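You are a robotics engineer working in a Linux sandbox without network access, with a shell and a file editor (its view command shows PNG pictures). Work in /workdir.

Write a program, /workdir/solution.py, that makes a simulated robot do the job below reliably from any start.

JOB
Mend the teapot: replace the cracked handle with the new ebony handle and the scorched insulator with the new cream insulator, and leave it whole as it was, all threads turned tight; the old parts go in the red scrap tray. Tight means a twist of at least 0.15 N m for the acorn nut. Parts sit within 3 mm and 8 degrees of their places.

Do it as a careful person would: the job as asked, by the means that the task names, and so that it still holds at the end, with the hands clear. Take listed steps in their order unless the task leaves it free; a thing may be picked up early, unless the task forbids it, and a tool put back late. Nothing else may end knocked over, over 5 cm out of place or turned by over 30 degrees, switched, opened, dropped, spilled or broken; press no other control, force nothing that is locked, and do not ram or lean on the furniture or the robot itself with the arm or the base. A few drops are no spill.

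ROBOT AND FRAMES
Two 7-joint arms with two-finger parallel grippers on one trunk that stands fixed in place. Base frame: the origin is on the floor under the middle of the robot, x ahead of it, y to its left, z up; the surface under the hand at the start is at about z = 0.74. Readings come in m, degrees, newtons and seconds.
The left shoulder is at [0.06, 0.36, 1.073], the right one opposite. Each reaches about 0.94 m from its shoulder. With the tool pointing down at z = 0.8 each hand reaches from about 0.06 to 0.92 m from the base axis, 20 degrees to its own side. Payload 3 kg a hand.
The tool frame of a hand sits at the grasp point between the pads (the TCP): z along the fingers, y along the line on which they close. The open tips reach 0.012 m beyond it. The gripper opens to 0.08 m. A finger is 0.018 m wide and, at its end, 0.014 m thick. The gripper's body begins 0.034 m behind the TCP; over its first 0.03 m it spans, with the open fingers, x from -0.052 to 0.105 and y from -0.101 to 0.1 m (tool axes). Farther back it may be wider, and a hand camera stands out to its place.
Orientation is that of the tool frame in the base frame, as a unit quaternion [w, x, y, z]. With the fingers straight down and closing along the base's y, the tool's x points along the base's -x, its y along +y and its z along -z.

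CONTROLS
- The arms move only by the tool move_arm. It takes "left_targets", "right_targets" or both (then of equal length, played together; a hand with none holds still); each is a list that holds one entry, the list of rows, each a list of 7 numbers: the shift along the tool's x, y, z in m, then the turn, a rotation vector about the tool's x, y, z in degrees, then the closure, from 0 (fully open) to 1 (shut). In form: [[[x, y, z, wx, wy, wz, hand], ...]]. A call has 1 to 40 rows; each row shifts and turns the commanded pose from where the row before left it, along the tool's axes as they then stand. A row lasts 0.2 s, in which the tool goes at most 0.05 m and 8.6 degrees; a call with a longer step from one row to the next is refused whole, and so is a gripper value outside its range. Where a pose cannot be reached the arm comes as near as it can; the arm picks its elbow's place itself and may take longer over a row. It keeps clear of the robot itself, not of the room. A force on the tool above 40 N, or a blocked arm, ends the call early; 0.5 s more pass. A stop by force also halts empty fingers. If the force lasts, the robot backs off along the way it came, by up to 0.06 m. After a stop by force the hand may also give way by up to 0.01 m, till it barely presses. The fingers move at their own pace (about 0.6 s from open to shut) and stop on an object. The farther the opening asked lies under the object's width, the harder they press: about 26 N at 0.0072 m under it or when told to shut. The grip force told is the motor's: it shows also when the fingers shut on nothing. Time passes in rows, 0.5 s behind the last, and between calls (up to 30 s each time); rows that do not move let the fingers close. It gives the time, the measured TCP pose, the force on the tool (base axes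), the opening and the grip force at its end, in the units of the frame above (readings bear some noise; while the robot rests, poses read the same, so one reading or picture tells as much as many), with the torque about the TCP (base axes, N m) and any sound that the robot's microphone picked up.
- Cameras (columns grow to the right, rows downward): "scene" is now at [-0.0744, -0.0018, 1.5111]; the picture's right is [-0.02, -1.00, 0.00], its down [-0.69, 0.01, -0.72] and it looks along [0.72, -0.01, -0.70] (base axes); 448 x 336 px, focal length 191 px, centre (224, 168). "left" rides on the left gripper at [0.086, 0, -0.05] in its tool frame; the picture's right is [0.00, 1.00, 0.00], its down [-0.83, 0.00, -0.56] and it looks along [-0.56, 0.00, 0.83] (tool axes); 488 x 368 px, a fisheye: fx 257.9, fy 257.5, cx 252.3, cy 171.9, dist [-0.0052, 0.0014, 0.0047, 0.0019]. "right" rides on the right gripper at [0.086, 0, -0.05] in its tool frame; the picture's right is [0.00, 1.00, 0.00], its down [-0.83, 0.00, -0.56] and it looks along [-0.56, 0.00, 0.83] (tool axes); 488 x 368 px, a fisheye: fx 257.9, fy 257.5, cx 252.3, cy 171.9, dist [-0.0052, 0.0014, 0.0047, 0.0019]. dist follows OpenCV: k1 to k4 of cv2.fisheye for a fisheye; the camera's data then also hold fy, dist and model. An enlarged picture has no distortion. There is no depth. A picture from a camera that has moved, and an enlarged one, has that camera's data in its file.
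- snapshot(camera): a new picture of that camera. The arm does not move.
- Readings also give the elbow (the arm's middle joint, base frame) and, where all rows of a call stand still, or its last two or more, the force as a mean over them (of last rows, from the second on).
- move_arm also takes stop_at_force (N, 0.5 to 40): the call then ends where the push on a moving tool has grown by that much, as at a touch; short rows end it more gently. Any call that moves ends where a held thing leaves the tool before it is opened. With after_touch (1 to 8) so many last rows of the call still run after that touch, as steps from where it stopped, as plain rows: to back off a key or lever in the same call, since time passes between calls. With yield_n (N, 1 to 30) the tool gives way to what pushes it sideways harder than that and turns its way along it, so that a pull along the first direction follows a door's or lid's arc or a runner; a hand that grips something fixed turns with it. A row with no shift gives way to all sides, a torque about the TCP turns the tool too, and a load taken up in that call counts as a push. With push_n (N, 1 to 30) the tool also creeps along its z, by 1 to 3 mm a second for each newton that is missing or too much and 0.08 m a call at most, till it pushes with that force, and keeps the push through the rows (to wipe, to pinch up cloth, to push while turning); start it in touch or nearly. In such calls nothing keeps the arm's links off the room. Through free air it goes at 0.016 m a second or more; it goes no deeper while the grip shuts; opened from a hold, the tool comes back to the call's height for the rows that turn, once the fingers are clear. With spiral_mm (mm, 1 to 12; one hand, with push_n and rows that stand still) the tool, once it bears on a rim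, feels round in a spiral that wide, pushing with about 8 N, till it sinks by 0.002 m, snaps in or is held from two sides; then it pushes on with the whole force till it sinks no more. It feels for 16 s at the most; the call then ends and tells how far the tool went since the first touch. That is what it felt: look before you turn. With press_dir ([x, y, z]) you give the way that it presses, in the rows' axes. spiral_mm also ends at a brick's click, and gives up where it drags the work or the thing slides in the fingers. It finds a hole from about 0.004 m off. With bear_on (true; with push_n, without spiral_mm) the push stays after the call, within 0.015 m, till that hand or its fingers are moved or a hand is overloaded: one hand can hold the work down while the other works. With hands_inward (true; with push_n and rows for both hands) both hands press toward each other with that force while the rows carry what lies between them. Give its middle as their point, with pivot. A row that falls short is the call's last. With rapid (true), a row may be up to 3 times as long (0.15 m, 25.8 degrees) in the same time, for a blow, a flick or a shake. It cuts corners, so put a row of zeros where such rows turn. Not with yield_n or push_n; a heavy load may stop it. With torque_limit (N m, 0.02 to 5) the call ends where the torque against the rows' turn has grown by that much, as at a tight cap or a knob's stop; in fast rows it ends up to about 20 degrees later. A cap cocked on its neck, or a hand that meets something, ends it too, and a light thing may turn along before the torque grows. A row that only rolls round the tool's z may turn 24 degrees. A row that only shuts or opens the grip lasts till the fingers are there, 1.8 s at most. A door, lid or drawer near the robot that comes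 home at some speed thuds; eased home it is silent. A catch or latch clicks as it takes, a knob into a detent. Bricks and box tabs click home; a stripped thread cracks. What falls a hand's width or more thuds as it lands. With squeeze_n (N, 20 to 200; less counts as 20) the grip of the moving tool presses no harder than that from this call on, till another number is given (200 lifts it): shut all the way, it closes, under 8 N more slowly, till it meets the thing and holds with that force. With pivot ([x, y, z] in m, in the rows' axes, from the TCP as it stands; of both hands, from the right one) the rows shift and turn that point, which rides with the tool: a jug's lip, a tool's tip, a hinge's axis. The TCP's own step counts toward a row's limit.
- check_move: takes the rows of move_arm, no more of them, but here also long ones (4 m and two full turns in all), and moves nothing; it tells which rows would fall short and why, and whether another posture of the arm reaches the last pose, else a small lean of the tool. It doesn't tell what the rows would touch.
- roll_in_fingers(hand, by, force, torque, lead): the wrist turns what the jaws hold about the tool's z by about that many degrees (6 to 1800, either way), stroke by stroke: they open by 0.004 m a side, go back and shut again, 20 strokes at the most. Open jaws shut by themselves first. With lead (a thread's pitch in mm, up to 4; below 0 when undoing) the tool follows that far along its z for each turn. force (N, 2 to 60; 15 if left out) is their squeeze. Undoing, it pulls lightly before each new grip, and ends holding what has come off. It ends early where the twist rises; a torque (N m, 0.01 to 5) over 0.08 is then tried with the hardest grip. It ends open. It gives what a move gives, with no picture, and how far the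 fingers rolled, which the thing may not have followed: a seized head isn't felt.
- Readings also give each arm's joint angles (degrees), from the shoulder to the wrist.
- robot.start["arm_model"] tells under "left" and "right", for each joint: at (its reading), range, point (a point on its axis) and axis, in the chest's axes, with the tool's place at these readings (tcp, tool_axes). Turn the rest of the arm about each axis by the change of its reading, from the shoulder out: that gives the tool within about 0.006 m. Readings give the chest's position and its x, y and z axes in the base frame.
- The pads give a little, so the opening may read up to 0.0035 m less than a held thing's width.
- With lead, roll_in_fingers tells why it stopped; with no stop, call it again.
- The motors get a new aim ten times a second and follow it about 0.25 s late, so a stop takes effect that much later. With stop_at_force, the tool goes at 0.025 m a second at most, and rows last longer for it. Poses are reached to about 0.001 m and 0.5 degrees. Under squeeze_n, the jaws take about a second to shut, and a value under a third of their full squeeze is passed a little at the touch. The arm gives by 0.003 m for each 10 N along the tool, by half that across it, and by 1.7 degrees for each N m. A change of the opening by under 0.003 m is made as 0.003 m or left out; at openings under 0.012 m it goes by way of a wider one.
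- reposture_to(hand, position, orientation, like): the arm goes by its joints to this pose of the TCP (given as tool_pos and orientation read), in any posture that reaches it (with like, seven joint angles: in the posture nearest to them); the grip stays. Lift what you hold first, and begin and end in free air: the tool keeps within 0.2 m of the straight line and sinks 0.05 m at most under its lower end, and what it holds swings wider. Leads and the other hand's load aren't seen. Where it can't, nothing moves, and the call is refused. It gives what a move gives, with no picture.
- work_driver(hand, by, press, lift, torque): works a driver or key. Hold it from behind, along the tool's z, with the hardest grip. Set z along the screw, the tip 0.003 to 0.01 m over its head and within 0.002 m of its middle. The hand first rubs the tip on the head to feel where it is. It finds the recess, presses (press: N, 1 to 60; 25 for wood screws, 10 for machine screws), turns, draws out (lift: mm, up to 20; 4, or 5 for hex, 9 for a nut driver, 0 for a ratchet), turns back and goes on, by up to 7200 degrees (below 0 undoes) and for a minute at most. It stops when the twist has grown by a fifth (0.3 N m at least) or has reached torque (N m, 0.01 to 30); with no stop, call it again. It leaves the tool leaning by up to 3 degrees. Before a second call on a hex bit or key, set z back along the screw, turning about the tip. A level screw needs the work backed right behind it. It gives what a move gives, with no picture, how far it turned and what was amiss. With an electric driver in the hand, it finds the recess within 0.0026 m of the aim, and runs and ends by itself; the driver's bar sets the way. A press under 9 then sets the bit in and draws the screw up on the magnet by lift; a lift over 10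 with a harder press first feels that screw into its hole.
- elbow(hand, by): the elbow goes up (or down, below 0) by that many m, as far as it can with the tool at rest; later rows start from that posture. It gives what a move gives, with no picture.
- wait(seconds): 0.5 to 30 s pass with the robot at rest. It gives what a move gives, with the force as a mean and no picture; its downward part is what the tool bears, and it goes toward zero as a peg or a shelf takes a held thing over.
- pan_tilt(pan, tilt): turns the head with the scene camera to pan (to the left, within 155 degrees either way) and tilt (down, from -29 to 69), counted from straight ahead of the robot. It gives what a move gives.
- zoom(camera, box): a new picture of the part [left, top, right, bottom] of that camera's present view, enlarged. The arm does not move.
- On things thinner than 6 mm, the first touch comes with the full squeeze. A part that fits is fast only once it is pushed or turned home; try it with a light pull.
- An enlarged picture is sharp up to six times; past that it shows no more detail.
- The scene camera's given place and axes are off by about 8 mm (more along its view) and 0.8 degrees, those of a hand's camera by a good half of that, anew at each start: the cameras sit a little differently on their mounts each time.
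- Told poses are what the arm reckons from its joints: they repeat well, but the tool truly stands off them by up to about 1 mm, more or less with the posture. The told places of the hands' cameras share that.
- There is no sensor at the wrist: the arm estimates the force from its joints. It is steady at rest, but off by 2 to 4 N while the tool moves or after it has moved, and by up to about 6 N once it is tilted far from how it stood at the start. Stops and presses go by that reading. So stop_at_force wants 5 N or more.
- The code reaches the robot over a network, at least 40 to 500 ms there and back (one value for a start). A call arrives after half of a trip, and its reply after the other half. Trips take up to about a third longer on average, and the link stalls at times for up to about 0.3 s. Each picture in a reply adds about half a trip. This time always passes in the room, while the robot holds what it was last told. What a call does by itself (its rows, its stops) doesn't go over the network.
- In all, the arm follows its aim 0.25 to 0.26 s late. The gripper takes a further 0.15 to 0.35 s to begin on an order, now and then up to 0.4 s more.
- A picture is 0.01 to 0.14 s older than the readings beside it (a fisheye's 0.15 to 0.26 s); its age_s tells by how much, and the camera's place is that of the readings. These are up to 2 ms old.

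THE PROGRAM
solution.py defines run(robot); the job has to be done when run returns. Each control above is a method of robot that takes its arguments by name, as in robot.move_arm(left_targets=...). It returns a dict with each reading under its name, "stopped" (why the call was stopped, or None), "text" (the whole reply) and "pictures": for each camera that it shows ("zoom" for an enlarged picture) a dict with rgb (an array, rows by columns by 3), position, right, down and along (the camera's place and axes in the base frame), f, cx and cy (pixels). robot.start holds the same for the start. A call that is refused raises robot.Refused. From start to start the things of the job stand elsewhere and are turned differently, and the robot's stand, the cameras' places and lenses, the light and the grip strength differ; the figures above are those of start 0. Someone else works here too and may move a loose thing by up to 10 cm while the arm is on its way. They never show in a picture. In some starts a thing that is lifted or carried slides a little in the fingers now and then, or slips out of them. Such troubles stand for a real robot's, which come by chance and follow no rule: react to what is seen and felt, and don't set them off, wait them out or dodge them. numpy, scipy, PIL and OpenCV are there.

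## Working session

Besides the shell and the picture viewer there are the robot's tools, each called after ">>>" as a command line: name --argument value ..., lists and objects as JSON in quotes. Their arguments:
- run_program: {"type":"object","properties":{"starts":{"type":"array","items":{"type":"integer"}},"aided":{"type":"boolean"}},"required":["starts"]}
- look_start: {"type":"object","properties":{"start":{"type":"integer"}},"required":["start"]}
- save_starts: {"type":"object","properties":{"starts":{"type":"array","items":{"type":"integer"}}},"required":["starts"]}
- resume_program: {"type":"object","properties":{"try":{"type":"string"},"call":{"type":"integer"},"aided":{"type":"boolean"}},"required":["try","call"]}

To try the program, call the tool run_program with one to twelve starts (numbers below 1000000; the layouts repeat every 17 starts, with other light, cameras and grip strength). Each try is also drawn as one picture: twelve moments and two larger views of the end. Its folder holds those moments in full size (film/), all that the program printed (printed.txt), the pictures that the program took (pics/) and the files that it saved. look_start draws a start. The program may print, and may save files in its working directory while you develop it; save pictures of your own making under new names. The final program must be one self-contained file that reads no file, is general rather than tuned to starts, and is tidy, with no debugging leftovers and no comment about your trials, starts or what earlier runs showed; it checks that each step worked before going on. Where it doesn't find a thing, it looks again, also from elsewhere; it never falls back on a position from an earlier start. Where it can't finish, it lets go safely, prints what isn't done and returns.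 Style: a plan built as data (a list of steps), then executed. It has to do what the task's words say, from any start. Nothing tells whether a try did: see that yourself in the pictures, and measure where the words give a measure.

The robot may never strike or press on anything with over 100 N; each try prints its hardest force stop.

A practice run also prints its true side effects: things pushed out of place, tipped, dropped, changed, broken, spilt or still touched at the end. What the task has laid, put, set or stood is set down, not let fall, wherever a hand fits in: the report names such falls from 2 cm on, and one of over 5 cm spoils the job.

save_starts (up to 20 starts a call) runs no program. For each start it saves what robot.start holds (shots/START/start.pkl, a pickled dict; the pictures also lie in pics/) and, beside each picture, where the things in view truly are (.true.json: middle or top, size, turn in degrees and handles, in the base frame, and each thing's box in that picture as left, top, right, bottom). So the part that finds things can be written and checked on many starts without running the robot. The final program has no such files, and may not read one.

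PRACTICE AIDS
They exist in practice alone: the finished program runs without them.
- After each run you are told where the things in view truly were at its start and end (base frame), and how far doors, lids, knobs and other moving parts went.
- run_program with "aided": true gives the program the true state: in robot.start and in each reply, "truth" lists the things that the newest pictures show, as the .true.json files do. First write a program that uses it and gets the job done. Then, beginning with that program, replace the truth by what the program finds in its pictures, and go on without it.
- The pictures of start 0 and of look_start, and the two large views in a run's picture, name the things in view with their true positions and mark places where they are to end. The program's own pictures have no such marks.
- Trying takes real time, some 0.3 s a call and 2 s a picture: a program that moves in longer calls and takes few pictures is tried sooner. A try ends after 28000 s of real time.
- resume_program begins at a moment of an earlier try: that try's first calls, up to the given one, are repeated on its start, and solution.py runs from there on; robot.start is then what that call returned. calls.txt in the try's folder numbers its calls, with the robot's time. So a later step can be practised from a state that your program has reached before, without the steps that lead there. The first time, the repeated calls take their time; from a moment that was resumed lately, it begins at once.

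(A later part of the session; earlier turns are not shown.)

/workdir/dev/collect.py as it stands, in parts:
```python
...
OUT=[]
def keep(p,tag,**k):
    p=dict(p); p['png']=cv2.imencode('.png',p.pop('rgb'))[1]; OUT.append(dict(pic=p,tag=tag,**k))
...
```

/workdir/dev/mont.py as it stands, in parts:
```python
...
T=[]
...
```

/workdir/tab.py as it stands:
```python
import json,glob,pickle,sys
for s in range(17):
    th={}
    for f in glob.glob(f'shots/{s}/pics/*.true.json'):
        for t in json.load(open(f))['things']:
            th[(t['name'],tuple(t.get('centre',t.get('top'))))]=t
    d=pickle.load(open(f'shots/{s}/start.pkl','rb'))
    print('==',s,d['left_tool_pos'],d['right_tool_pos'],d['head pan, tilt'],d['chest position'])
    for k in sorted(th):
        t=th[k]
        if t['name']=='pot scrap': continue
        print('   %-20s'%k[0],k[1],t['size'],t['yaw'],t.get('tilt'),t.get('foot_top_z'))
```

```bash
cd /workdir && ls && cat src/00_head.py && cat dev/collect.py
```

```text
dev
pics
runs
shots
solution.py
src
start0
tab.py
"""Mend the teapot: take off nuts, cracked handle and scorched insulator, fit the new parts, tighten."""
from dataclasses import dataclass, field

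import cv2
import numpy as np
from scipy.spatial.transform import Rotation

UP = np.array([0.0, 0.0, 1.0])
BENCH = 0.74


class Trouble(Exception):
    """A step did not work; it may be tried again."""


def heading(degrees):
    return np.array([np.cos(np.radians(degrees)), np.sin(np.radians(degrees)), 0.0])


def bearing(vector):
    return float(np.degrees(np.arctan2(vector[1], vector[0])))


def wrap(degrees, period=360.0):
    return (degrees + period / 2) % period - period / 2


def flat(vector):
    """Length of a vector seen from above."""
    return float(np.hypot(vector[0], vector[1]))


def at_height(point, z):
    return np.array([point[0], point[1], z])


def turn(rotvec):
    return cv2.Rodrigues(np.asarray(rotvec, float))[0]


@dataclass
class Pose:
    p: np.ndarray
    R: np.ndarray = field(default_factory=lambda: np.eye(3))

    @staticmethod
    def upright(p, yaw=0.0):
        return Pose(np.array(p, float), turn(np.radians(yaw) * UP))

    @staticmethod
    def tool(p, yaw, lean=0.0):
        """Fingers down, the camera looking toward `yaw`, the fingers leaning that way by `lean`."""
        return Pose(np.array(p, float), turn(np.radians(yaw) * UP) @ turn([0, np.radians(180 - lean), 0]))

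    def __call__(self, points):
        return np.asarray(points, float) @ self.R.T + self.p

    def __matmul__(self, other):
        return Pose(self(other.p), self.R @ other.R)

    def inverse(self):
        return Pose(-self.p @ self.R, self.R.T)

    def nudged(self, step):
        """Shifted by step[:3] and turned by step[3:], along its own axes."""
        return self @ Pose(step[:3], turn(step[3:]))

    @property
    def yaw(self):
        return bearing(self.R[:, 0])


import pickle,time
PARK={'left':[0.42,0.56,1.12],'right':[0.42,-0.56,1.12]}
class A:
    def __init__(s,robot,side):
        s.r,s.side=robot,side; s.take(robot.start); s.yaw=0; s.sh=np.array([.06,.36 if side=='left' else -.36,1.073])
        p=robot.start['pictures'][side]; s.lens=p; s.mount=s.pose.inverse()@Pose(p['position'],np.array([p['right'],p['down'],p['along']]).T)
    def take(s,d):
        s.d=d; s.pose=Pose(np.array(d[s.side+'_tool_pos']),Rotation.from_quat(d[s.side+'_orientation'],scalar_first=True).as_matrix())
    def go(s,p,yaw):
        p=np.array(p,float); n=int(max(1,np.ceil(np.linalg.norm(p-s.pose.p)/.045),np.ceil(abs(yaw-s.yaw)/7.8))); rows=[]; last=s.pose
        for i in range(1,n+1):
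            q=Pose.tool(s.pose.p+(p-s.pose.p)*i/n,s.yaw+(yaw-s.yaw)*i/n); d=last.inverse()@q; last=q
            rows.append([*map(float,d.p),*map(float,Rotation.from_matrix(d.R).as_rotvec(degrees=True)),0.])
        rows+=[[0.]*7]*2; s.yaw=yaw
        for i in range(0,len(rows),40): s.take(s.r.move_arm(**{s.side+'_targets':[rows[i:i+40]]}))
        if s.d['stopped']: print('STOP',s.d['stopped']); raise SystemExit
    def shot(s,X,r,tag):
        q=(s.pose@s.mount).inverse()(X); th=np.arctan2(flat(q),q[2]); c=q[:2]/flat(q)*th*s.lens['f']+[s.lens['cx'],s.lens['cy']]; h=min(150,np.arctan(r/np.linalg.norm(q))*s.lens['f'])
        c=np.clip(c,h,[488-h,368-h]); d=s.r.zoom(camera=s.side,box=[int(v) for v in (*(c-h),*(c+h))]); keep(d['pictures']['zoom'],tag,side=s.side,p=s.pose.p,R=s.pose.R,opening=s.d[s.side+'_opening'],joints=s.d[s.side+'_joint angles'])
OUT=[]
def keep(p,tag,**k):
    p=dict(p); p['png']=cv2.imencode('.png',p.pop('rgb'))[1]; OUT.append(dict(pic=p,tag=tag,**k))
def run(robot):
    t0=time.time(); T={}
    def note(d):
        for t in d['truth']:
            if 'centre' in t: T[t['name']+('' if t['centre'][2]<.8 or 'cream' not in t['name'] else '2')]=t
    note(robot.start)
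    arms=[A(robot,'left'),A(robot,'right')]
    for a in arms: a.go(PARK[a.side],0)
    robot.pan_tilt(pan=7,tilt=46)
    d=robot.snapshot(camera='scene'); p=d['pictures']['scene']; keep(p,'scene'); cam=Pose(p['position'],np.array([p['right'],p['down'],p['along']]).T)
    for y in (-.2,.12,.44):
        q=cam.inverse()([.66,y,.76]); c=q[:2]/q[2]*p['f']+[p['cx'],p['cy']]; h=np.array([.3,.225])*p['f']
        d=robot.zoom(camera='scene',box=[int(v) for v in (*(c-h),*(c+h))]); keep(d['pictures']['zoom'],'tile'); note(d)
    C=np.array(T['cracked handle']['centre']); side=T['cracked handle']['yaw']+90
    for a,sg in zip(arms,(1,-1)):
        def near(X,z,lim=.76):
            v=at_height(X-a.sh,0); return at_height(a.sh+v*min(1,lim/flat(v)),z)
        a.go(near(C,1.08,.72),0); a.shot(at_height(C,.85),.16,'potfar')
        for y in (45,-45,-135):
            a.go(near(C,.99),side+sg*y); a.shot(at_height(C,.86),.11,'pot')
        a.go(a.pose.p,0)
        for n,tag,r in (('cream insulator','ring',.05),('ebony handle','bar',.1),('red scrap tray','tray',.16)):
            X=np.array(T[n]['centre'])
            if min(arms,key=lambda b:flat(b.sh-X)) is not a: continue
            az=bearing(X-a.sh); P=near(X-.05*heading(az),.97); a.go(P,az); a.shot(X,.15,tag+'far')
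            if tag!='tray' and flat(P-C)>.25: a.go(near(X,.82),az); a.shot(X,r,tag); a.go(P,az)
        a.go(PARK[a.side],0)
    pickle.dump(dict(views=OUT,truth=T,start={k:v for k,v in robot.start.items() if k!='pictures'}),open('data.pkl','wb')); print('wall',time.time()-t0)
```

```bash
cd /workdir && cat dev/lib0.py && cat dev/kin.py && cat dev/mont.py && python3 tab.py && ls runs
```

```text
import numpy as np, cv2, pickle
np.set_printoptions(suppress=True,linewidth=200)
from scipy.spatial.transform import Rotation as Rot

def down(yaw, tilt=0.0):
    """fingers down; tool x along base direction yaw+180"""
    return Rot.from_euler('z', yaw, degrees=True) * Rot.from_quat([0, 1, 0, 0]) * Rot.from_euler('y', tilt, degrees=True)

class Arm:
    def __init__(s, robot, side):
        s.r, s.side = robot, side
        s.take(robot.start); s.grip = 0.0 if s.opening > 0.078 else 1 - s.opening / 0.08
        s.cp, s.cR = s.p.copy(), s.R
        if robot.start[side + '_gripper_force'] > 3: s.grip = 1.0
    def take(s, d):
        s.last = d
        s.p = np.array(d[s.side + '_tool_pos'])
        w, x, y, z = d[s.side + '_orientation']
        s.R = Rot.from_quat([x, y, z, w])
        s.opening = d[s.side + '_opening']
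        s.F = np.array(d[s.side + '_ft_force'])
        return d
    def rows(s, rows, **k):
        d = s.take(s.r.move_arm(**{s.side + '_targets': [[list(map(float, r)) for r in rows]]}, **k))
        for r in rows:
            s.cp = s.cp + s.cR.apply(r[:3]); s.cR = s.cR * Rot.from_rotvec(r[3:6], degrees=True)
        s.grip = rows[-1][6]
        if d['stopped'] or 'push_n' in k: s.cp, s.cR = s.p.copy(), s.R
        return d
    def go(s, p, R=None, grip=None, step=0.04, **k):
        R = s.cR if R is None else R
        if grip is not None: s.grip = grip
        p = np.array(p, float)
        rv = (s.cR.inv() * R).as_rotvec(degrees=True)
        n = int(max(1, np.ceil(np.linalg.norm(p - s.cp) / step), np.ceil(np.linalg.norm(rv) / 8)))
        rows = []; Rc = s.cR
        for i in range(n):
            rows.append([*Rc.inv().apply((p - s.cp) / n), *(rv / n), s.grip])
            Rc = Rc * Rot.from_rotvec(rv / n, degrees=True)
        for i in range(0, n, 40):
            d = s.rows(rows[i:i + 40], **k)
            if d['stopped']: break
        return d
    def show(s, tag=''):
        d = s.last
        print(tag, 't', d['t'], 'p', s.p, 'eul', (s.R*down(0).inv()).as_euler('ZYX', degrees=True).round(1), 'F', s.F, 'T', d[s.side + '_torque'], 'open', s.opening, 'gf', d[s.side + '_gripper_force'], 'stop', d['stopped'])
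def truth(robot, cam='left', names=None):
    d=robot.snapshot(camera=cam)
    for t in d['truth']:
        if 'centre' in t and 'leaflet' not in t['name'] and (names is None or any(n in t['name'] for n in names)): print('    T',t['name'],t['centre'],t['yaw'],t['tilt'],t['foot_top_z'])
    return d['truth']
def extra(d):
    skip=('tool_pos','orientation','ft_force','_torque','opening','gripper_force','joint angles','elbow','chest','head pan','t: ')
    print('    X',[l for l in d['text'].split('\n') if not any(k in l[:24] for k in skip)], [k for k in d if not any(s in k for s in skip) and k not in('t','text','truth','pictures','stopped')])
_n=[0]
def shot(robot,A,box=(112,60,392,340),tag='v'):
    d=robot.zoom(camera=A.side,box=list(box)) if box else robot.snapshot(camera=A.side)
    p=d['pictures']['zoom' if box else A.side]
    pickle.dump(dict(pic=p,p=A.p,R=A.R.as_matrix(),side=A.side,opening=A.opening,truth=d.get('truth'),keys=list(d.keys())),open('%s%02d.pkl'%(tag,_n[0]),'wb')); _n[0]+=1
def aim(A,target,yaw,tilt,dist):
    R=down(yaw,tilt)
    return A.go(np.array(target)-R.apply(np.array([0.086,0,-0.05])+dist*np.array([-0.56,0,0.83])),R)
def yaw(A): return round((A.R*down(0).inv()).as_euler('ZYX',degrees=True)[0],1)
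def trace(L,step,n,other='right'):
    s=L.side
    L.rows([[0,0,0,0,0,0,.6]]*4); L.rows([[0,0,0,0,0,-3*np.sign(step),.6]]); L.rows([[0,0,0,0,0,3*np.sign(step),.6]])
    base=[L.last[s+'_torque'][2]]+[L.rows([[0,0,0,0,0,step,.6]])[s+'_torque'][2] for i in range(n)]
    k=int(abs(step)*n/15)+1
    L.rows([[0,0,0,0,0,(-step*n-3*np.sign(step))/k,.6]]*k); L.rows([[0,0,0,0,0,3*np.sign(step),.6]])
    D=[L.rows([[0,0,0,0,0,0,1]])]+[L.rows([[0,0,0,0,0,step,1]]) for i in range(n)]
    print('trace',step); print(' base',np.array(base)); print(' dT  ',np.array([d[s+'_torque'][2] for d in D])-base)
    print(' oT  ',np.array([d[other+'_torque'][2] for d in D])-D[0][other+'_torque'][2])
    print(' open',np.array([d[s+'_opening'] for d in D])*1e3)
import time
_t=[time.time(),None]
def tick(A,tag):
    t=time.time(); print('  ##',tag,'wall %.0f'%(t-_t[0]),'sim',A.last['t']); _t[0]=t
def stroke(A,deg,back=True):
    n=int(np.ceil(abs(deg)/23.5)); a=deg/n
    rows=[[0,0,0,0,0,0,1]]+[[0,0,0.001*a/360,0,0,a,1]]*n
    if back: rows+=[[0,0,0,0,0,0,1]]+[[0,0,0,0,0,0,.58]]+[[0,0,0,0,0,-a,.58]]*n+[[0,0,0,0,0,0,.58]]
    return A.rows(rows)
def spin(A,to):
    y=(A.cR*down(0).inv()).as_euler('ZYX',degrees=True)[0]
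    j=A.last[A.side+'_joint angles'][6]
    return y,j
def still(A,n=2): return A.rows([[0,0,0,0,0,0,A.grip]]*n)
import numpy as np,pickle
from scipy.spatial.transform import Rotation as Rot
np.set_printoptions(suppress=True,linewidth=200,precision=3)
def down(yaw, tilt=0.0):
    return (Rot.from_euler('z', yaw, degrees=True) * Rot.from_quat([0, 1, 0, 0]) * Rot.from_euler('y', tilt, degrees=True)).as_matrix()
class Chain:
    def __init__(s,start,side):
        m=start['arm_model'][side]; s.side=side
        s.at=np.array(m['at']); s.range=np.array(m['range']); s.P=np.array(m['point'])+start['chest position']; s.A=np.array(m['axis']); s.A/=np.linalg.norm(s.A,axis=1)[:,None]
        s.tcp=np.array(m['tcp'])+start['chest position']; s.R=np.array(m['tool_axes']).T
    def fk(s,q):
        R=np.eye(3); t=np.zeros(3); P=[];A=[]
        Rs=Rot.from_rotvec(s.A*np.radians(q-s.at)[:,None]).as_matrix()
        for p,a,r in zip(s.P,s.A,Rs):
            P.append(R@p+t);A.append(R@a); t=t+R@(p-r@p); R=R@r
        return R@s.tcp+t,R@s.R,np.array(P),np.array(A)
    def ik(s,p,R,q,n=60,fix3=None):
        q=np.array(q,float)
        if fix3 is not None: q[2]=fix3
        for i in range(n):
            c,Rc,P,A=s.fk(q)
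            e=np.r_[p-c,0.3*Rot.from_matrix(R@Rc.T).as_rotvec()]
            err=np.linalg.norm(e)
            if err<2e-4: break
            J=np.vstack([np.cross(A,c-P).T,0.3*A.T])
            if fix3 is not None: J[:,2]=0
            q=np.clip(q+np.degrees(J.T@np.linalg.solve(J@J.T+1e-4*np.eye(6),e*min(1,0.06/err))),s.range[:,0]+3,s.range[:,1]-3)
        return q,err
    def balls(s,q):
        c,R,P,A=s.fk(q); b=A[5]*(1 if s.side=='right' else -1); f=A[4]*np.sign(A[4]@(P[5]-P[3]))
        L=[(P[5]+u*b-v*f,r) for u,v,r in [(0,0,.06),(.075,0,.06),(.085,.07,.04),(.08,.14,.04),(.05,.18,.055),(0,.24,.065),(0,.32,.07)]]+[(P[3],.11)]
        L+=[(c+R@[x,y,-z],r) for x,y,z,r in [(0,0,.14,.055),(0,0,.2,.06),(0,0,.25,.06),(0,.07,.07,.045),(0,-.07,.07,.045),(0,0,.07,.05),(.075,0,.065,.04)]]
        return np.array([l[0] for l in L]),np.array([l[1] for l in L])
def gap(a,b):
    D=np.linalg.norm(a[0][:,None]-b[0],axis=2)-a[1][:,None]-b[1]; return round(D.min(),3),tuple(map(int,np.unravel_index(D.argmin(),D.shape)))
if __name__=='__main__':
    st=pickle.load(open('shots/0/start.pkl','rb')); L=Chain(st,'left');R=Chain(st,'right'); Z=np.array([0,0,1.])
    print(L.fk(np.array([35.8,31.3,-17.1,97.9,11.1,52.7,89.2]))[0])
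    for f in (-20,0,20):
        ql,e=L.ik(np.array([.732,.16,.8155]),down(-140,-20),[20,20,0,100,0,60,-100],fix3=f); qr,e2=R.ik(np.array([.607,.047,.975]),down(-66),R.at)
        print('crash',ql,qr,gap(L.balls(ql),R.balls(qr)))
    qr,e=R.ik(np.array([.599,.051,.884]),down(38,-60),R.at); 
    for y in (-230,-120,-50):
        ql,e=L.ik(np.array([.684,.118,.909]),down(y),[20,20,0,100,0,60,y+25]); print('ok',gap(L.balls(ql),R.balls(qr)))
    for C in [(0.724,-0.081),(.705,.069),(.52,.22),(.51,.046),(.62,.1),(.66,.19)]:
      C=np.array([*C,0]); print(C)
      for sd in range(40,141,20):
        s=np.array([np.cos(np.radians(sd)),np.sin(np.radians(sd)),0]); out=[]
        for H,W,P,N,az,tl in [(L,R,C+.106*s+.815*Z,C-.044*s,sd-180,(30,45,60)),(R,L,C-.064*s+.885*Z,C+.044*s,sd,(50,65))]:
          for t in tl:
            best=None
            for f in (0,20,40):
                qh,e=H.ik(P,down(az,-t),[20,20,0,100,0,60,-70],fix3=f)
                g=9
                for y in (-90,-45,0,45,90):
                  for z in (.909,.96):
                    qw,e2=W.ik(N+z*Z,down(y),[20,20,0,100,0,60,0],fix3=20)
                    g=min(g,gap(H.balls(qh),W.balls(qw))[0])
                out.append('%4d%s'%(g*1000,'!' if e>1e-3 or qh[3]<45 else ('w' if e2>1e-3 else ' ')))
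            out.append('|')
        print(' ',sd,''.join(out))
import sys,cv2,numpy as np,os
# mont.py out cols size files...
out,cols,size=sys.argv[1],int(sys.argv[2]),int(sys.argv[3]); fs=sys.argv[4:]
T=[]
for f in fs:
    im=cv2.imread(f); s=size/max(im.shape[:2]); im=cv2.resize(im,None,fx=s,fy=s,interpolation=cv2.INTER_CUBIC if s>1 else cv2.INTER_AREA)
    T.append((im,f))
h=max(i.shape[0] for i,_ in T)
tiles=[]
for im,f in T:
    t=np.zeros((h,size,3),np.uint8); t[:im.shape[0],:im.shape[1]]=im[:h,:size]
    p=f.split('/'); lab=(p[-3][:14]+' ' if len(p)>2 and p[-2]=='pics' else (p[-2][:14]+' ' if len(p)>1 else ''))+p[-1][:-4]
    cv2.putText(t,lab,(3,12),0,0.4,(0,0,0),3);cv2.putText(t,lab,(3,12),0,0.4,(0,255,255),1); tiles.append(t)
while len(tiles)%cols: tiles.append(0*tiles[0])
cv2.imwrite(out,np.vstack([np.hstack(tiles[i:i+cols]) for i in range(0,len(tiles),cols)]))
== 0 [0.4655, 0.3137, 1.0908] [0.5761, -0.1638, 1.072] [-1.2, 44.0] [0.0002, 0.0, 1.0732]
   acorn nut            (0.615, 0.064, 0.906) [0.025, 0.024, 0.022] -142.0 0 [0.895, 0.917]
   acorn nut            (0.684, 0.118, 0.906) [0.025, 0.024, 0.022] -142.0 0 [0.895, 0.917]
   cracked handle       (0.649, 0.091, 0.887) [0.132, 0.022, 0.016] -142.0 0 [0.879, 0.895]
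   cream insulator      (0.615, 0.064, 0.873) [0.022, 0.02, 0.011] -142.0 0 [0.868, 0.879]
   cream insulator      (0.845, 0.268, 0.745) [0.022, 0.02, 0.011] 77.0 0 [0.74, 0.751]
   ebony handle         (0.802, 0.366, 0.748) [0.132, 0.022, 0.016] 82.0 0 [0.74, 0.756]
   red scrap tray       (0.75, -0.14, 0.752) [0.19, 0.12, 0.024] -93.0 0 [0.74, 0.764]
   scorched insulator   (0.684, 0.118, 0.873) [0.022, 0.02, 0.011] -142.0 0 [0.868, 0.879]
   silver teapot        (0.669, 0.107, 0.822) [0.187, 0.136, 0.164] -142.0 0 [0.74, 0.904]
== 1 [0.5807, 0.1414, 1.1245] [0.5658, -0.326, 1.102] [-1.3, 43.5] [-0.0001, 0.0001, 1.0731]
   acorn nut            (0.72, -0.125, 0.906) [0.025, 0.024, 0.022] -95.0 0 [0.895, 0.917]
   acorn nut            (0.728, -0.037, 0.906) [0.025, 0.024, 0.022] -95.0 0 [0.895, 0.917]
   cracked handle       (0.724, -0.081, 0.887) [0.132, 0.022, 0.016] -95.0 0 [0.879, 0.895]
   cream insulator      (0.517, 0.112, 0.745) [0.022, 0.02, 0.011] 123.0 0 [0.74, 0.751]
   cream insulator      (0.72, -0.125, 0.873) [0.022, 0.02, 0.011] -95.0 0 [0.868, 0.879]
   ebony handle         (0.615, 0.273, 0.748) [0.132, 0.022, 0.016] 34.0 0 [0.74, 0.756]
   red scrap tray       (0.7, -0.29, 0.752) [0.19, 0.12, 0.024] -93.0 0 [0.74, 0.764]
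   scorched insulator   (0.728, -0.037, 0.873) [0.022, 0.02, 0.011] -95.0 0 [0.868, 0.879]
   silver teapot        (0.726, -0.056, 0.822) [0.187, 0.136, 0.164] -95.0 0 [0.74, 0.904]
== 2 [0.5241, 0.2996, 1.1489] [0.6582, -0.2011, 1.0954] [4.4, 41.5] [0.0, -0.0, 1.0731]
   acorn nut            (0.696, 0.026, 0.906) [0.025, 0.024, 0.022] -101.0 0 [0.895, 0.917]
   acorn nut            (0.714, 0.112, 0.906) [0.025, 0.024, 0.022] -101.0 0 [0.895, 0.917]
   cracked handle       (0.705, 0.069, 0.887) [0.132, 0.022, 0.016] -101.0 0 [0.879, 0.895]
   cream insulator      (0.696, 0.026, 0.873) [0.022, 0.02, 0.011] -101.0 0 [0.868, 0.879]
   cream insulator      (0.79, -0.059, 0.745) [0.022, 0.02, 0.011] -45.0 0 [0.74, 0.751]
   ebony handle         (0.726, 0.339, 0.748) [0.132, 0.022, 0.016] 100.0 0 [0.74, 0.756]
   red scrap tray       (0.75, -0.24, 0.752) [0.19, 0.12, 0.024] -93.0 0 [0.74, 0.764]
   scorched insulator   (0.714, 0.112, 0.873) [0.022, 0.02, 0.011] -101.0 0 [0.868, 0.879]
   silver teapot        (0.71, 0.094, 0.822) [0.187, 0.136, 0.164] -101.0 0 [0.74, 0.904]
== 3 [0.4656, 0.4404, 1.1186] [0.4082, -0.0432, 1.0974] [4.2, 48.9] [0.0, 0.0002, 1.0729]
   acorn nut            (0.504, 0.18, 0.906) [0.025, 0.024, 0.022] -115.0 0 [0.895, 0.917]
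   acorn nut            (0.541, 0.26, 0.906) [0.025, 0.024, 0.022] -115.0 0 [0.895, 0.917]
   cracked handle       (0.522, 0.22, 0.887) [0.132, 0.022, 0.016] -115.0 0 [0.879, 0.895]
   cream insulator      (0.504, 0.18, 0.873) [0.022, 0.02, 0.011] -115.0 0 [0.868, 0.879]
   cream insulator      (0.678, 0.219, 0.745) [0.022, 0.02, 0.011] -81.0 0 [0.74, 0.751]
   ebony handle         (0.56, 0.417, 0.748) [0.132, 0.022, 0.016] 163.0 0 [0.74, 0.756]
   red scrap tray       (0.65, -0.14, 0.752) [0.19, 0.12, 0.024] -93.0 0 [0.74, 0.764]
   scorched insulator   (0.541, 0.26, 0.873) [0.022, 0.02, 0.011] -115.0 0 [0.868, 0.879]
   silver teapot        (0.533, 0.243, 0.822) [0.187, 0.136, 0.164] -115.0 0 [0.74, 0.904]
== 4 [0.5833, 0.1924, 1.1143] [0.4981, -0.3039, 1.1353] [5.1, 42.1] [0.0001, -0.0001, 1.073]
   acorn nut            (0.676, -0.037, 0.906) [0.025, 0.024, 0.022] -143.0 0 [0.895, 0.917]
   acorn nut            (0.746, 0.016, 0.906) [0.025, 0.024, 0.022] -143.0 0 [0.895, 0.917]
   cracked handle       (0.711, -0.011, 0.887) [0.132, 0.022, 0.016] -143.0 0 [0.879, 0.895]
   cream insulator      (0.676, -0.037, 0.873) [0.022, 0.02, 0.011] -143.0 0 [0.868, 0.879]
   cream insulator      (0.883, 0.093, 0.745) [0.022, 0.02, 0.011] 171.0 0 [0.74, 0.751]
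   ebony handle         (0.727, 0.354, 0.748) [0.132, 0.022, 0.016] 108.0 0 [0.74, 0.756]
   scorched insulator   (0.746, 0.016, 0.873) [0.022, 0.02, 0.011] -143.0 0 [0.868, 0.879]
   silver teapot        (0.731, 0.005, 0.822) [0.187, 0.136, 0.164] -143.0 0 [0.74, 0.904]
== 5 [0.5078, 0.3214, 1.0904] [0.6135, -0.257, 1.1113] [9.6, 45.1] [0.0002, -0.0001, 1.073]
   acorn nut            (0.691, 0.05, 0.906) [0.025, 0.024, 0.022] -113.0 0 [0.895, 0.917]
   acorn nut            (0.725, 0.131, 0.906) [0.025, 0.024, 0.022] -113.0 0 [0.895, 0.917]
   cracked handle       (0.708, 0.09, 0.887) [0.132, 0.022, 0.016] -113.0 0 [0.879, 0.895]
   cream insulator      (0.56, 0.162, 0.745) [0.022, 0.02, 0.011] 17.0 0 [0.74, 0.751]
   cream insulator      (0.691, 0.05, 0.873) [0.022, 0.02, 0.011] -113.0 0 [0.868, 0.879]
   ebony handle         (0.494, 0.363, 0.748) [0.132, 0.022, 0.016] -150.0 0 [0.74, 0.756]
   red scrap tray       (0.65, -0.14, 0.752) [0.19, 0.12, 0.024] -93.0 0 [0.74, 0.764]
   scorched insulator   (0.725, 0.131, 0.873) [0.022, 0.02, 0.011] -113.0 0 [0.868, 0.879]
   silver teapot        (0.718, 0.114, 0.822) [0.187, 0.136, 0.164] -113.0 0 [0.74, 0.904]
== 6 [0.6461, 0.2058, 1.0891] [0.4314, -0.2976, 1.1343] [-10.1, 47.7] [-0.0001, 0.0, 1.073]
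   acorn nut            (0.631, -0.033, 0.906) [0.025, 0.024, 0.022] -31.0 0 [0.895, 0.917]
   acorn nut            (0.706, -0.079, 0.906) [0.025, 0.024, 0.022] -31.0 0 [0.895, 0.917]
   cracked handle       (0.668, -0.056, 0.887) [0.132, 0.022, 0.016] -31.0 0 [0.879, 0.895]
   cream insulator      (0.52, 0.225, 0.745) [0.022, 0.02, 0.011] -100.0 0 [0.74, 0.751]
   cream insulator      (0.706, -0.079, 0.873) [0.022, 0.02, 0.011] -31.0 0 [0.868, 0.879]
   ebony handle         (0.664, 0.186, 0.748) [0.132, 0.022, 0.016] 1.0 0 [0.74, 0.756]
   red scrap tray       (0.65, -0.29, 0.752) [0.19, 0.12, 0.024] -93.0 0 [0.74, 0.764]
   scorched insulator   (0.631, -0.033, 0.873) [0.022, 0.02, 0.011] -31.0 0 [0.868, 0.879]
   silver teapot        (0.647, -0.043, 0.822) [0.187, 0.136, 0.164] -31.0 0 [0.74, 0.904]
== 7 [0.5137, 0.259, 1.132] [0.5425, -0.0917, 1.149] [9.3, 44.4] [0.0001, -0.0, 1.0728]
   acorn nut            (0.61, 0.077, 0.906) [0.025, 0.024, 0.022] -99.0 0 [0.895, 0.917]
   acorn nut            (0.624, 0.163, 0.906) [0.025, 0.024, 0.022] -99.0 0 [0.895, 0.917]
   cracked handle       (0.617, 0.12, 0.887) [0.132, 0.022, 0.016] -99.0 0 [0.879, 0.895]
   cream insulator      (0.565, 0.326, 0.745) [0.022, 0.02, 0.011] 73.0 0 [0.74, 0.751]
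   cream insulator      (0.61, 0.077, 0.873) [0.022, 0.02, 0.011] -99.0 0 [0.868, 0.879]
   ebony handle         (0.453, 0.275, 0.748) [0.132, 0.022, 0.016] 10.0 0 [0.74, 0.756]
   red scrap tray       (0.6, -0.14, 0.752) [0.19, 0.12, 0.024] -93.0 0 [0.74, 0.764]
   silver teapot        (0.621, 0.145, 0.822) [0.187, 0.136, 0.164] -99.0 0 [0.74, 0.904]
== 8 [0.5641, 0.3895, 1.0894] [0.4845, -0.0288, 1.1414] [15.8, 42.4] [0.0001, 0.0001, 1.0729]
   acorn nut            (0.623, 0.184, 0.906) [0.025, 0.024, 0.022] -114.0 0 [0.895, 0.917]
   acorn nut            (0.659, 0.264, 0.906) [0.025, 0.024, 0.022] -114.0 0 [0.895, 0.917]
   cracked handle       (0.641, 0.224, 0.887) [0.132, 0.022, 0.016] -114.0 0 [0.879, 0.895]
   cream insulator      (0.623, 0.184, 0.873) [0.022, 0.02, 0.011] -114.0 0 [0.868, 0.879]
   cream insulator      (0.746, 0.417, 0.745) [0.022, 0.02, 0.011] -7.0 0 [0.74, 0.751]
   ebony handle         (0.615, 0.523, 0.748) [0.132, 0.022, 0.016] -116.0 0 [0.74, 0.756]
   scorched insulator   (0.659, 0.264, 0.873) [0.022, 0.02, 0.011] -114.0 0 [0.868, 0.879]
   silver teapot        (0.651, 0.247, 0.822) [0.187, 0.136, 0.164] -114.0 0 [0.74, 0.904]
== 9 [0.4718, 0.2623, 1.1385] [0.605, -0.2745, 1.1027] [10.7, 45.0] [0.0001, 0.0, 1.0732]
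   acorn nut            (0.58, 0.099, 0.906) [0.025, 0.024, 0.022] -50.0 0 [0.895, 0.917]
   acorn nut            (0.637, 0.032, 0.906) [0.025, 0.024, 0.022] -50.0 0 [0.895, 0.917]
   cracked handle       (0.608, 0.065, 0.887) [0.132, 0.022, 0.016] -50.0 0 [0.879, 0.895]
   cream insulator      (0.442, 0.134, 0.745) [0.022, 0.02, 0.011] -105.0 0 [0.74, 0.751]
   cream insulator      (0.637, 0.032, 0.873) [0.022, 0.02, 0.011] -50.0 0 [0.868, 0.879]
   ebony handle         (0.581, 0.299, 0.748) [0.132, 0.022, 0.016] 8.0 0 [0.74, 0.756]
   red scrap tray       (0.65, -0.19, 0.752) [0.19, 0.12, 0.024] -93.0 0 [0.74, 0.764]
   scorched insulator   (0.58, 0.099, 0.873) [0.022, 0.02, 0.011] -50.0 0 [0.868, 0.879]
   silver teapot        (0.592, 0.084, 0.822) [0.187, 0.136, 0.164] -50.0 0 [0.74, 0.904]
== 10 [0.4685, 0.3433, 1.1557] [0.6427, -0.214, 1.1591] [4.6, 48.4] [0.0001, 0.0, 1.0733]
   acorn nut            (0.575, 0.167, 0.906) [0.025, 0.024, 0.022] -80.0 0 [0.895, 0.917]
   acorn nut            (0.591, 0.081, 0.906) [0.025, 0.024, 0.022] -80.0 0 [0.895, 0.917]
   cracked handle       (0.583, 0.124, 0.887) [0.132, 0.022, 0.016] -80.0 0 [0.879, 0.895]
   cream insulator      (0.419, 0.256, 0.745) [0.022, 0.02, 0.011] 172.0 0 [0.74, 0.751]
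   ebony handle         (0.687, 0.388, 0.748) [0.132, 0.022, 0.016] 91.0 0 [0.74, 0.756]
   red scrap tray       (0.6, -0.09, 0.752) [0.19, 0.12, 0.024] -93.0 0 [0.74, 0.764]
   silver teapot        (0.578, 0.149, 0.822) [0.187, 0.136, 0.164] -80.0 0 [0.74, 0.904]
== 11 [0.5327, 0.221, 1.1014] [0.5229, -0.2369, 1.1494] [4.5, 44.8] [0.0001, -0.0001, 1.073]
   acorn nut            (0.566, -0.003, 0.906) [0.025, 0.024, 0.022] -140.0 0 [0.895, 0.917]
   acorn nut            (0.634, 0.053, 0.906) [0.025, 0.024, 0.022] -140.0 0 [0.895, 0.917]
   cracked handle       (0.6, 0.025, 0.887) [0.132, 0.022, 0.016] -140.0 0 [0.879, 0.895]
   cream insulator      (0.566, -0.003, 0.873) [0.022, 0.02, 0.011] -140.0 0 [0.868, 0.879]
   cream insulator      (0.702, 0.304, 0.745) [0.022, 0.02, 0.011] -20.0 0 [0.74, 0.751]
   ebony handle         (0.771, 0.219, 0.748) [0.132, 0.022, 0.016] 87.0 0 [0.74, 0.756]
   red scrap tray       (0.7, -0.24, 0.752) [0.19, 0.12, 0.024] -93.0 0 [0.74, 0.764]
   scorched insulator   (0.634, 0.053, 0.873) [0.022, 0.02, 0.011] -140.0 0 [0.868, 0.879]
   silver teapot        (0.619, 0.041, 0.822) [0.187, 0.136, 0.164] -140.0 0 [0.74, 0.904]
== 12 [0.4562, 0.2867, 1.0934] [0.6535, -0.247, 1.1237] [4.9, 48.0] [0.0001, -0.0001, 1.073]
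   acorn nut            (0.612, 0.149, 0.906) [0.025, 0.024, 0.022] -81.0 0 [0.895, 0.917]
   acorn nut            (0.627, 0.062, 0.906) [0.025, 0.024, 0.022] -81.0 0 [0.895, 0.917]
   cracked handle       (0.619, 0.106, 0.887) [0.132, 0.022, 0.016] -81.0 0 [0.879, 0.895]
   cream insulator      (0.438, 0.393, 0.745) [0.022, 0.02, 0.011] -10.0 0 [0.74, 0.751]
   cream insulator      (0.627, 0.062, 0.873) [0.022, 0.02, 0.011] -81.0 0 [0.868, 0.879]
   ebony handle         (0.594, 0.47, 0.748) [0.132, 0.022, 0.016] -93.0 0 [0.74, 0.756]
   red scrap tray       (0.6, -0.14, 0.752) [0.19, 0.12, 0.024] -93.0 0 [0.74, 0.764]
   scorched insulator   (0.612, 0.149, 0.873) [0.022, 0.02, 0.011] -81.0 0 [0.868, 0.879]
   silver teapot        (0.615, 0.131, 0.822) [0.187, 0.136, 0.164] -81.0 0 [0.74, 0.904]
== 13 [0.5241, 0.2543, 1.131] [0.5408, -0.2282, 1.1594] [-2.3, 50.6] [-0.0, -0.0001, 1.0731]
   acorn nut            (0.486, 0.082, 0.906) [0.025, 0.024, 0.022] -54.0 0 [0.895, 0.917]
   acorn nut            (0.538, 0.011, 0.906) [0.025, 0.024, 0.022] -54.0 0 [0.895, 0.917]
   cracked handle       (0.512, 0.046, 0.887) [0.132, 0.022, 0.016] -54.0 0 [0.879, 0.895]
   cream insulator      (0.538, 0.011, 0.873) [0.022, 0.02, 0.011] -54.0 0 [0.868, 0.879]
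   cream insulator      (0.645, 0.093, 0.745) [0.022, 0.02, 0.011] 41.0 0 [0.74, 0.751]
   ebony handle         (0.449, 0.303, 0.748) [0.132, 0.022, 0.016] 7.0 0 [0.74, 0.756]
   red scrap tray       (0.6, -0.24, 0.752) [0.19, 0.12, 0.024] -93.0 0 [0.74, 0.764]
   scorched insulator   (0.486, 0.082, 0.873) [0.022, 0.02, 0.011] -54.0 0 [0.868, 0.879]
   silver teapot        (0.497, 0.067, 0.822) [0.187, 0.136, 0.164] -54.0 0 [0.74, 0.904]
== 14 [0.4433, 0.2923, 1.1247] [0.5823, -0.1891, 1.1311] [9.0, 44.4] [0.0, 0.0, 1.0731]
   acorn nut            (0.625, 0.195, 0.906) [0.025, 0.024, 0.022] -87.0 0 [0.895, 0.917]
   acorn nut            (0.629, 0.107, 0.906) [0.025, 0.024, 0.022] -87.0 0 [0.895, 0.917]
   cracked handle       (0.627, 0.151, 0.887) [0.132, 0.022, 0.016] -87.0 0 [0.879, 0.895]
   cream insulator      (0.463, 0.368, 0.745) [0.022, 0.02, 0.011] 50.0 0 [0.74, 0.751]
   cream insulator      (0.629, 0.107, 0.873) [0.022, 0.02, 0.011] -87.0 0 [0.868, 0.879]
   ebony handle         (0.64, 0.308, 0.748) [0.132, 0.022, 0.016] 177.0 0 [0.74, 0.756]
   red scrap tray       (0.6, -0.14, 0.752) [0.19, 0.12, 0.024] -93.0 0 [0.74, 0.764]
   silver teapot        (0.626, 0.176, 0.822) [0.187, 0.136, 0.164] -87.0 0 [0.74, 0.904]
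== 15 [0.5242, 0.356, 1.1649] [0.509, -0.1851, 1.1389] [2.6, 41.9] [0.0, 0.0, 1.0731]
   acorn nut            (0.67, 0.092, 0.906) [0.025, 0.024, 0.022] -121.0 0 [0.895, 0.917]
   acorn nut            (0.715, 0.167, 0.906) [0.025, 0.024, 0.022] -121.0 0 [0.895, 0.917]
   cracked handle       (0.692, 0.13, 0.887) [0.132, 0.022, 0.016] -121.0 0 [0.879, 0.895]
   cream insulator      (0.67, 0.092, 0.873) [0.022, 0.02, 0.011] -121.0 0 [0.868, 0.879]
   cream insulator      (0.81, -0.028, 0.745) [0.022, 0.02, 0.011] -143.0 0 [0.74, 0.751]
   ebony handle         (0.854, 0.374, 0.748) [0.132, 0.022, 0.016] 177.0 0 [0.74, 0.756]
   scorched insulator   (0.715, 0.167, 0.873) [0.022, 0.02, 0.011] -121.0 0 [0.868, 0.879]
   silver teapot        (0.705, 0.151, 0.822) [0.187, 0.136, 0.164] -121.0 0 [0.74, 0.904]
== 16 [0.5197, 0.3362, 1.1189] [0.5558, -0.1366, 1.0714] [9.6, 43.4] [0.0, 0.0, 1.073]
   acorn nut            (0.666, 0.26, 0.906) [0.025, 0.024, 0.022] -45.0 0 [0.895, 0.917]
   acorn nut            (0.729, 0.198, 0.906) [0.025, 0.024, 0.022] -45.0 0 [0.895, 0.917]
   cracked handle       (0.697, 0.229, 0.887) [0.132, 0.022, 0.016] -45.0 0 [0.879, 0.895]
   cream insulator      (0.585, 0.017, 0.745) [0.022, 0.02, 0.011] -91.0 0 [0.74, 0.751]
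   cream insulator      (0.729, 0.198, 0.873) [0.022, 0.02, 0.011] -45.0 0 [0.868, 0.879]
   ebony handle         (0.915, 0.439, 0.748) [0.132, 0.022, 0.016] 33.0 0 [0.74, 0.756]
   red scrap tray       (0.7, -0.14, 0.752) [0.19, 0.12, 0.024] -93.0 0 [0.74, 0.764]
   scorched insulator   (0.666, 0.26, 0.873) [0.022, 0.02, 0.011] -45.0 0 [0.868, 0.879]
   silver teapot        (0.679, 0.247, 0.822) [0.187, 0.136, 0.164] -45.0 0 [0.74, 0.904]
002_start1
003_start0
004_start0
005_start0
006_start0
007_start0
008_start0
009_start0
010_start0
011_start0
012_start1
012_start10
012_start12
012_start13
012_start15
012_start16
012_start2
012_start3
012_start4
012_start6
012_start8
012_start9
```

```bash
cd /workdir && python3 - <<'E'
s=open('dev/collect.py').read()
s=s.replace("def keep(p,tag,**k):\n    p=dict(p); p['png']=cv2.imencode('.png',p.pop('rgb'))[1]; OUT.append(dict(pic=p,tag=tag,**k))","def keep(pic,tag,**k):\n    pic=dict(pic); pic['png']=cv2.imencode('.png',pic.pop('rgb'))[1]; OUT.append(dict(pic=pic,tag=tag,**k))")
s=s.replace("            X=np.array(T[n]['centre'])\n","            if n not in T: continue\n            X=np.array(T[n]['centre'])\n")
s=s.replace("joints=s.d[s.side+'_joint angles'])\n","joints=s.d[s.side+'_joint angles']); note(d)\n")
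s=s.replace("""    t0=time.time(); T={}
    def note(d):
        for t in d['truth']:
            if 'centre' in t: T[t['name']+('' if t['centre'][2]<.8 or 'cream' not in t['name'] else '2')]=t
""","    t0=time.time()\n")
s=s.replace("OUT=[]\n","""OUT=[]; T={}
def note(d):
    for t in d['truth']:
        if 'centre' in t: T[t['name']+('' if t['centre'][2]<.8 or 'cream' not in t['name'] else '2')]=t
""")
open('dev/collect.py','w').write(s)
E
cat src/00_head.py dev/collect.py > solution.py; python3 -c "import solution"; ls runs/012_start4/pics; python3 dev/mont.py /tmp/m.png 4 448 runs/012_start{4,15,13}/pics/00[3-9]*.png
```

```text
000_left.json
000_left.png
000_right.json
000_right.png
000_scene.json
000_scene.png
005_scene.json
005_scene.png
006_zoom.json
006_zoom.png
007_zoom.json
007_zoom.png
008_zoom.json
008_zoom.png
011_zoom.json
011_zoom.png
```

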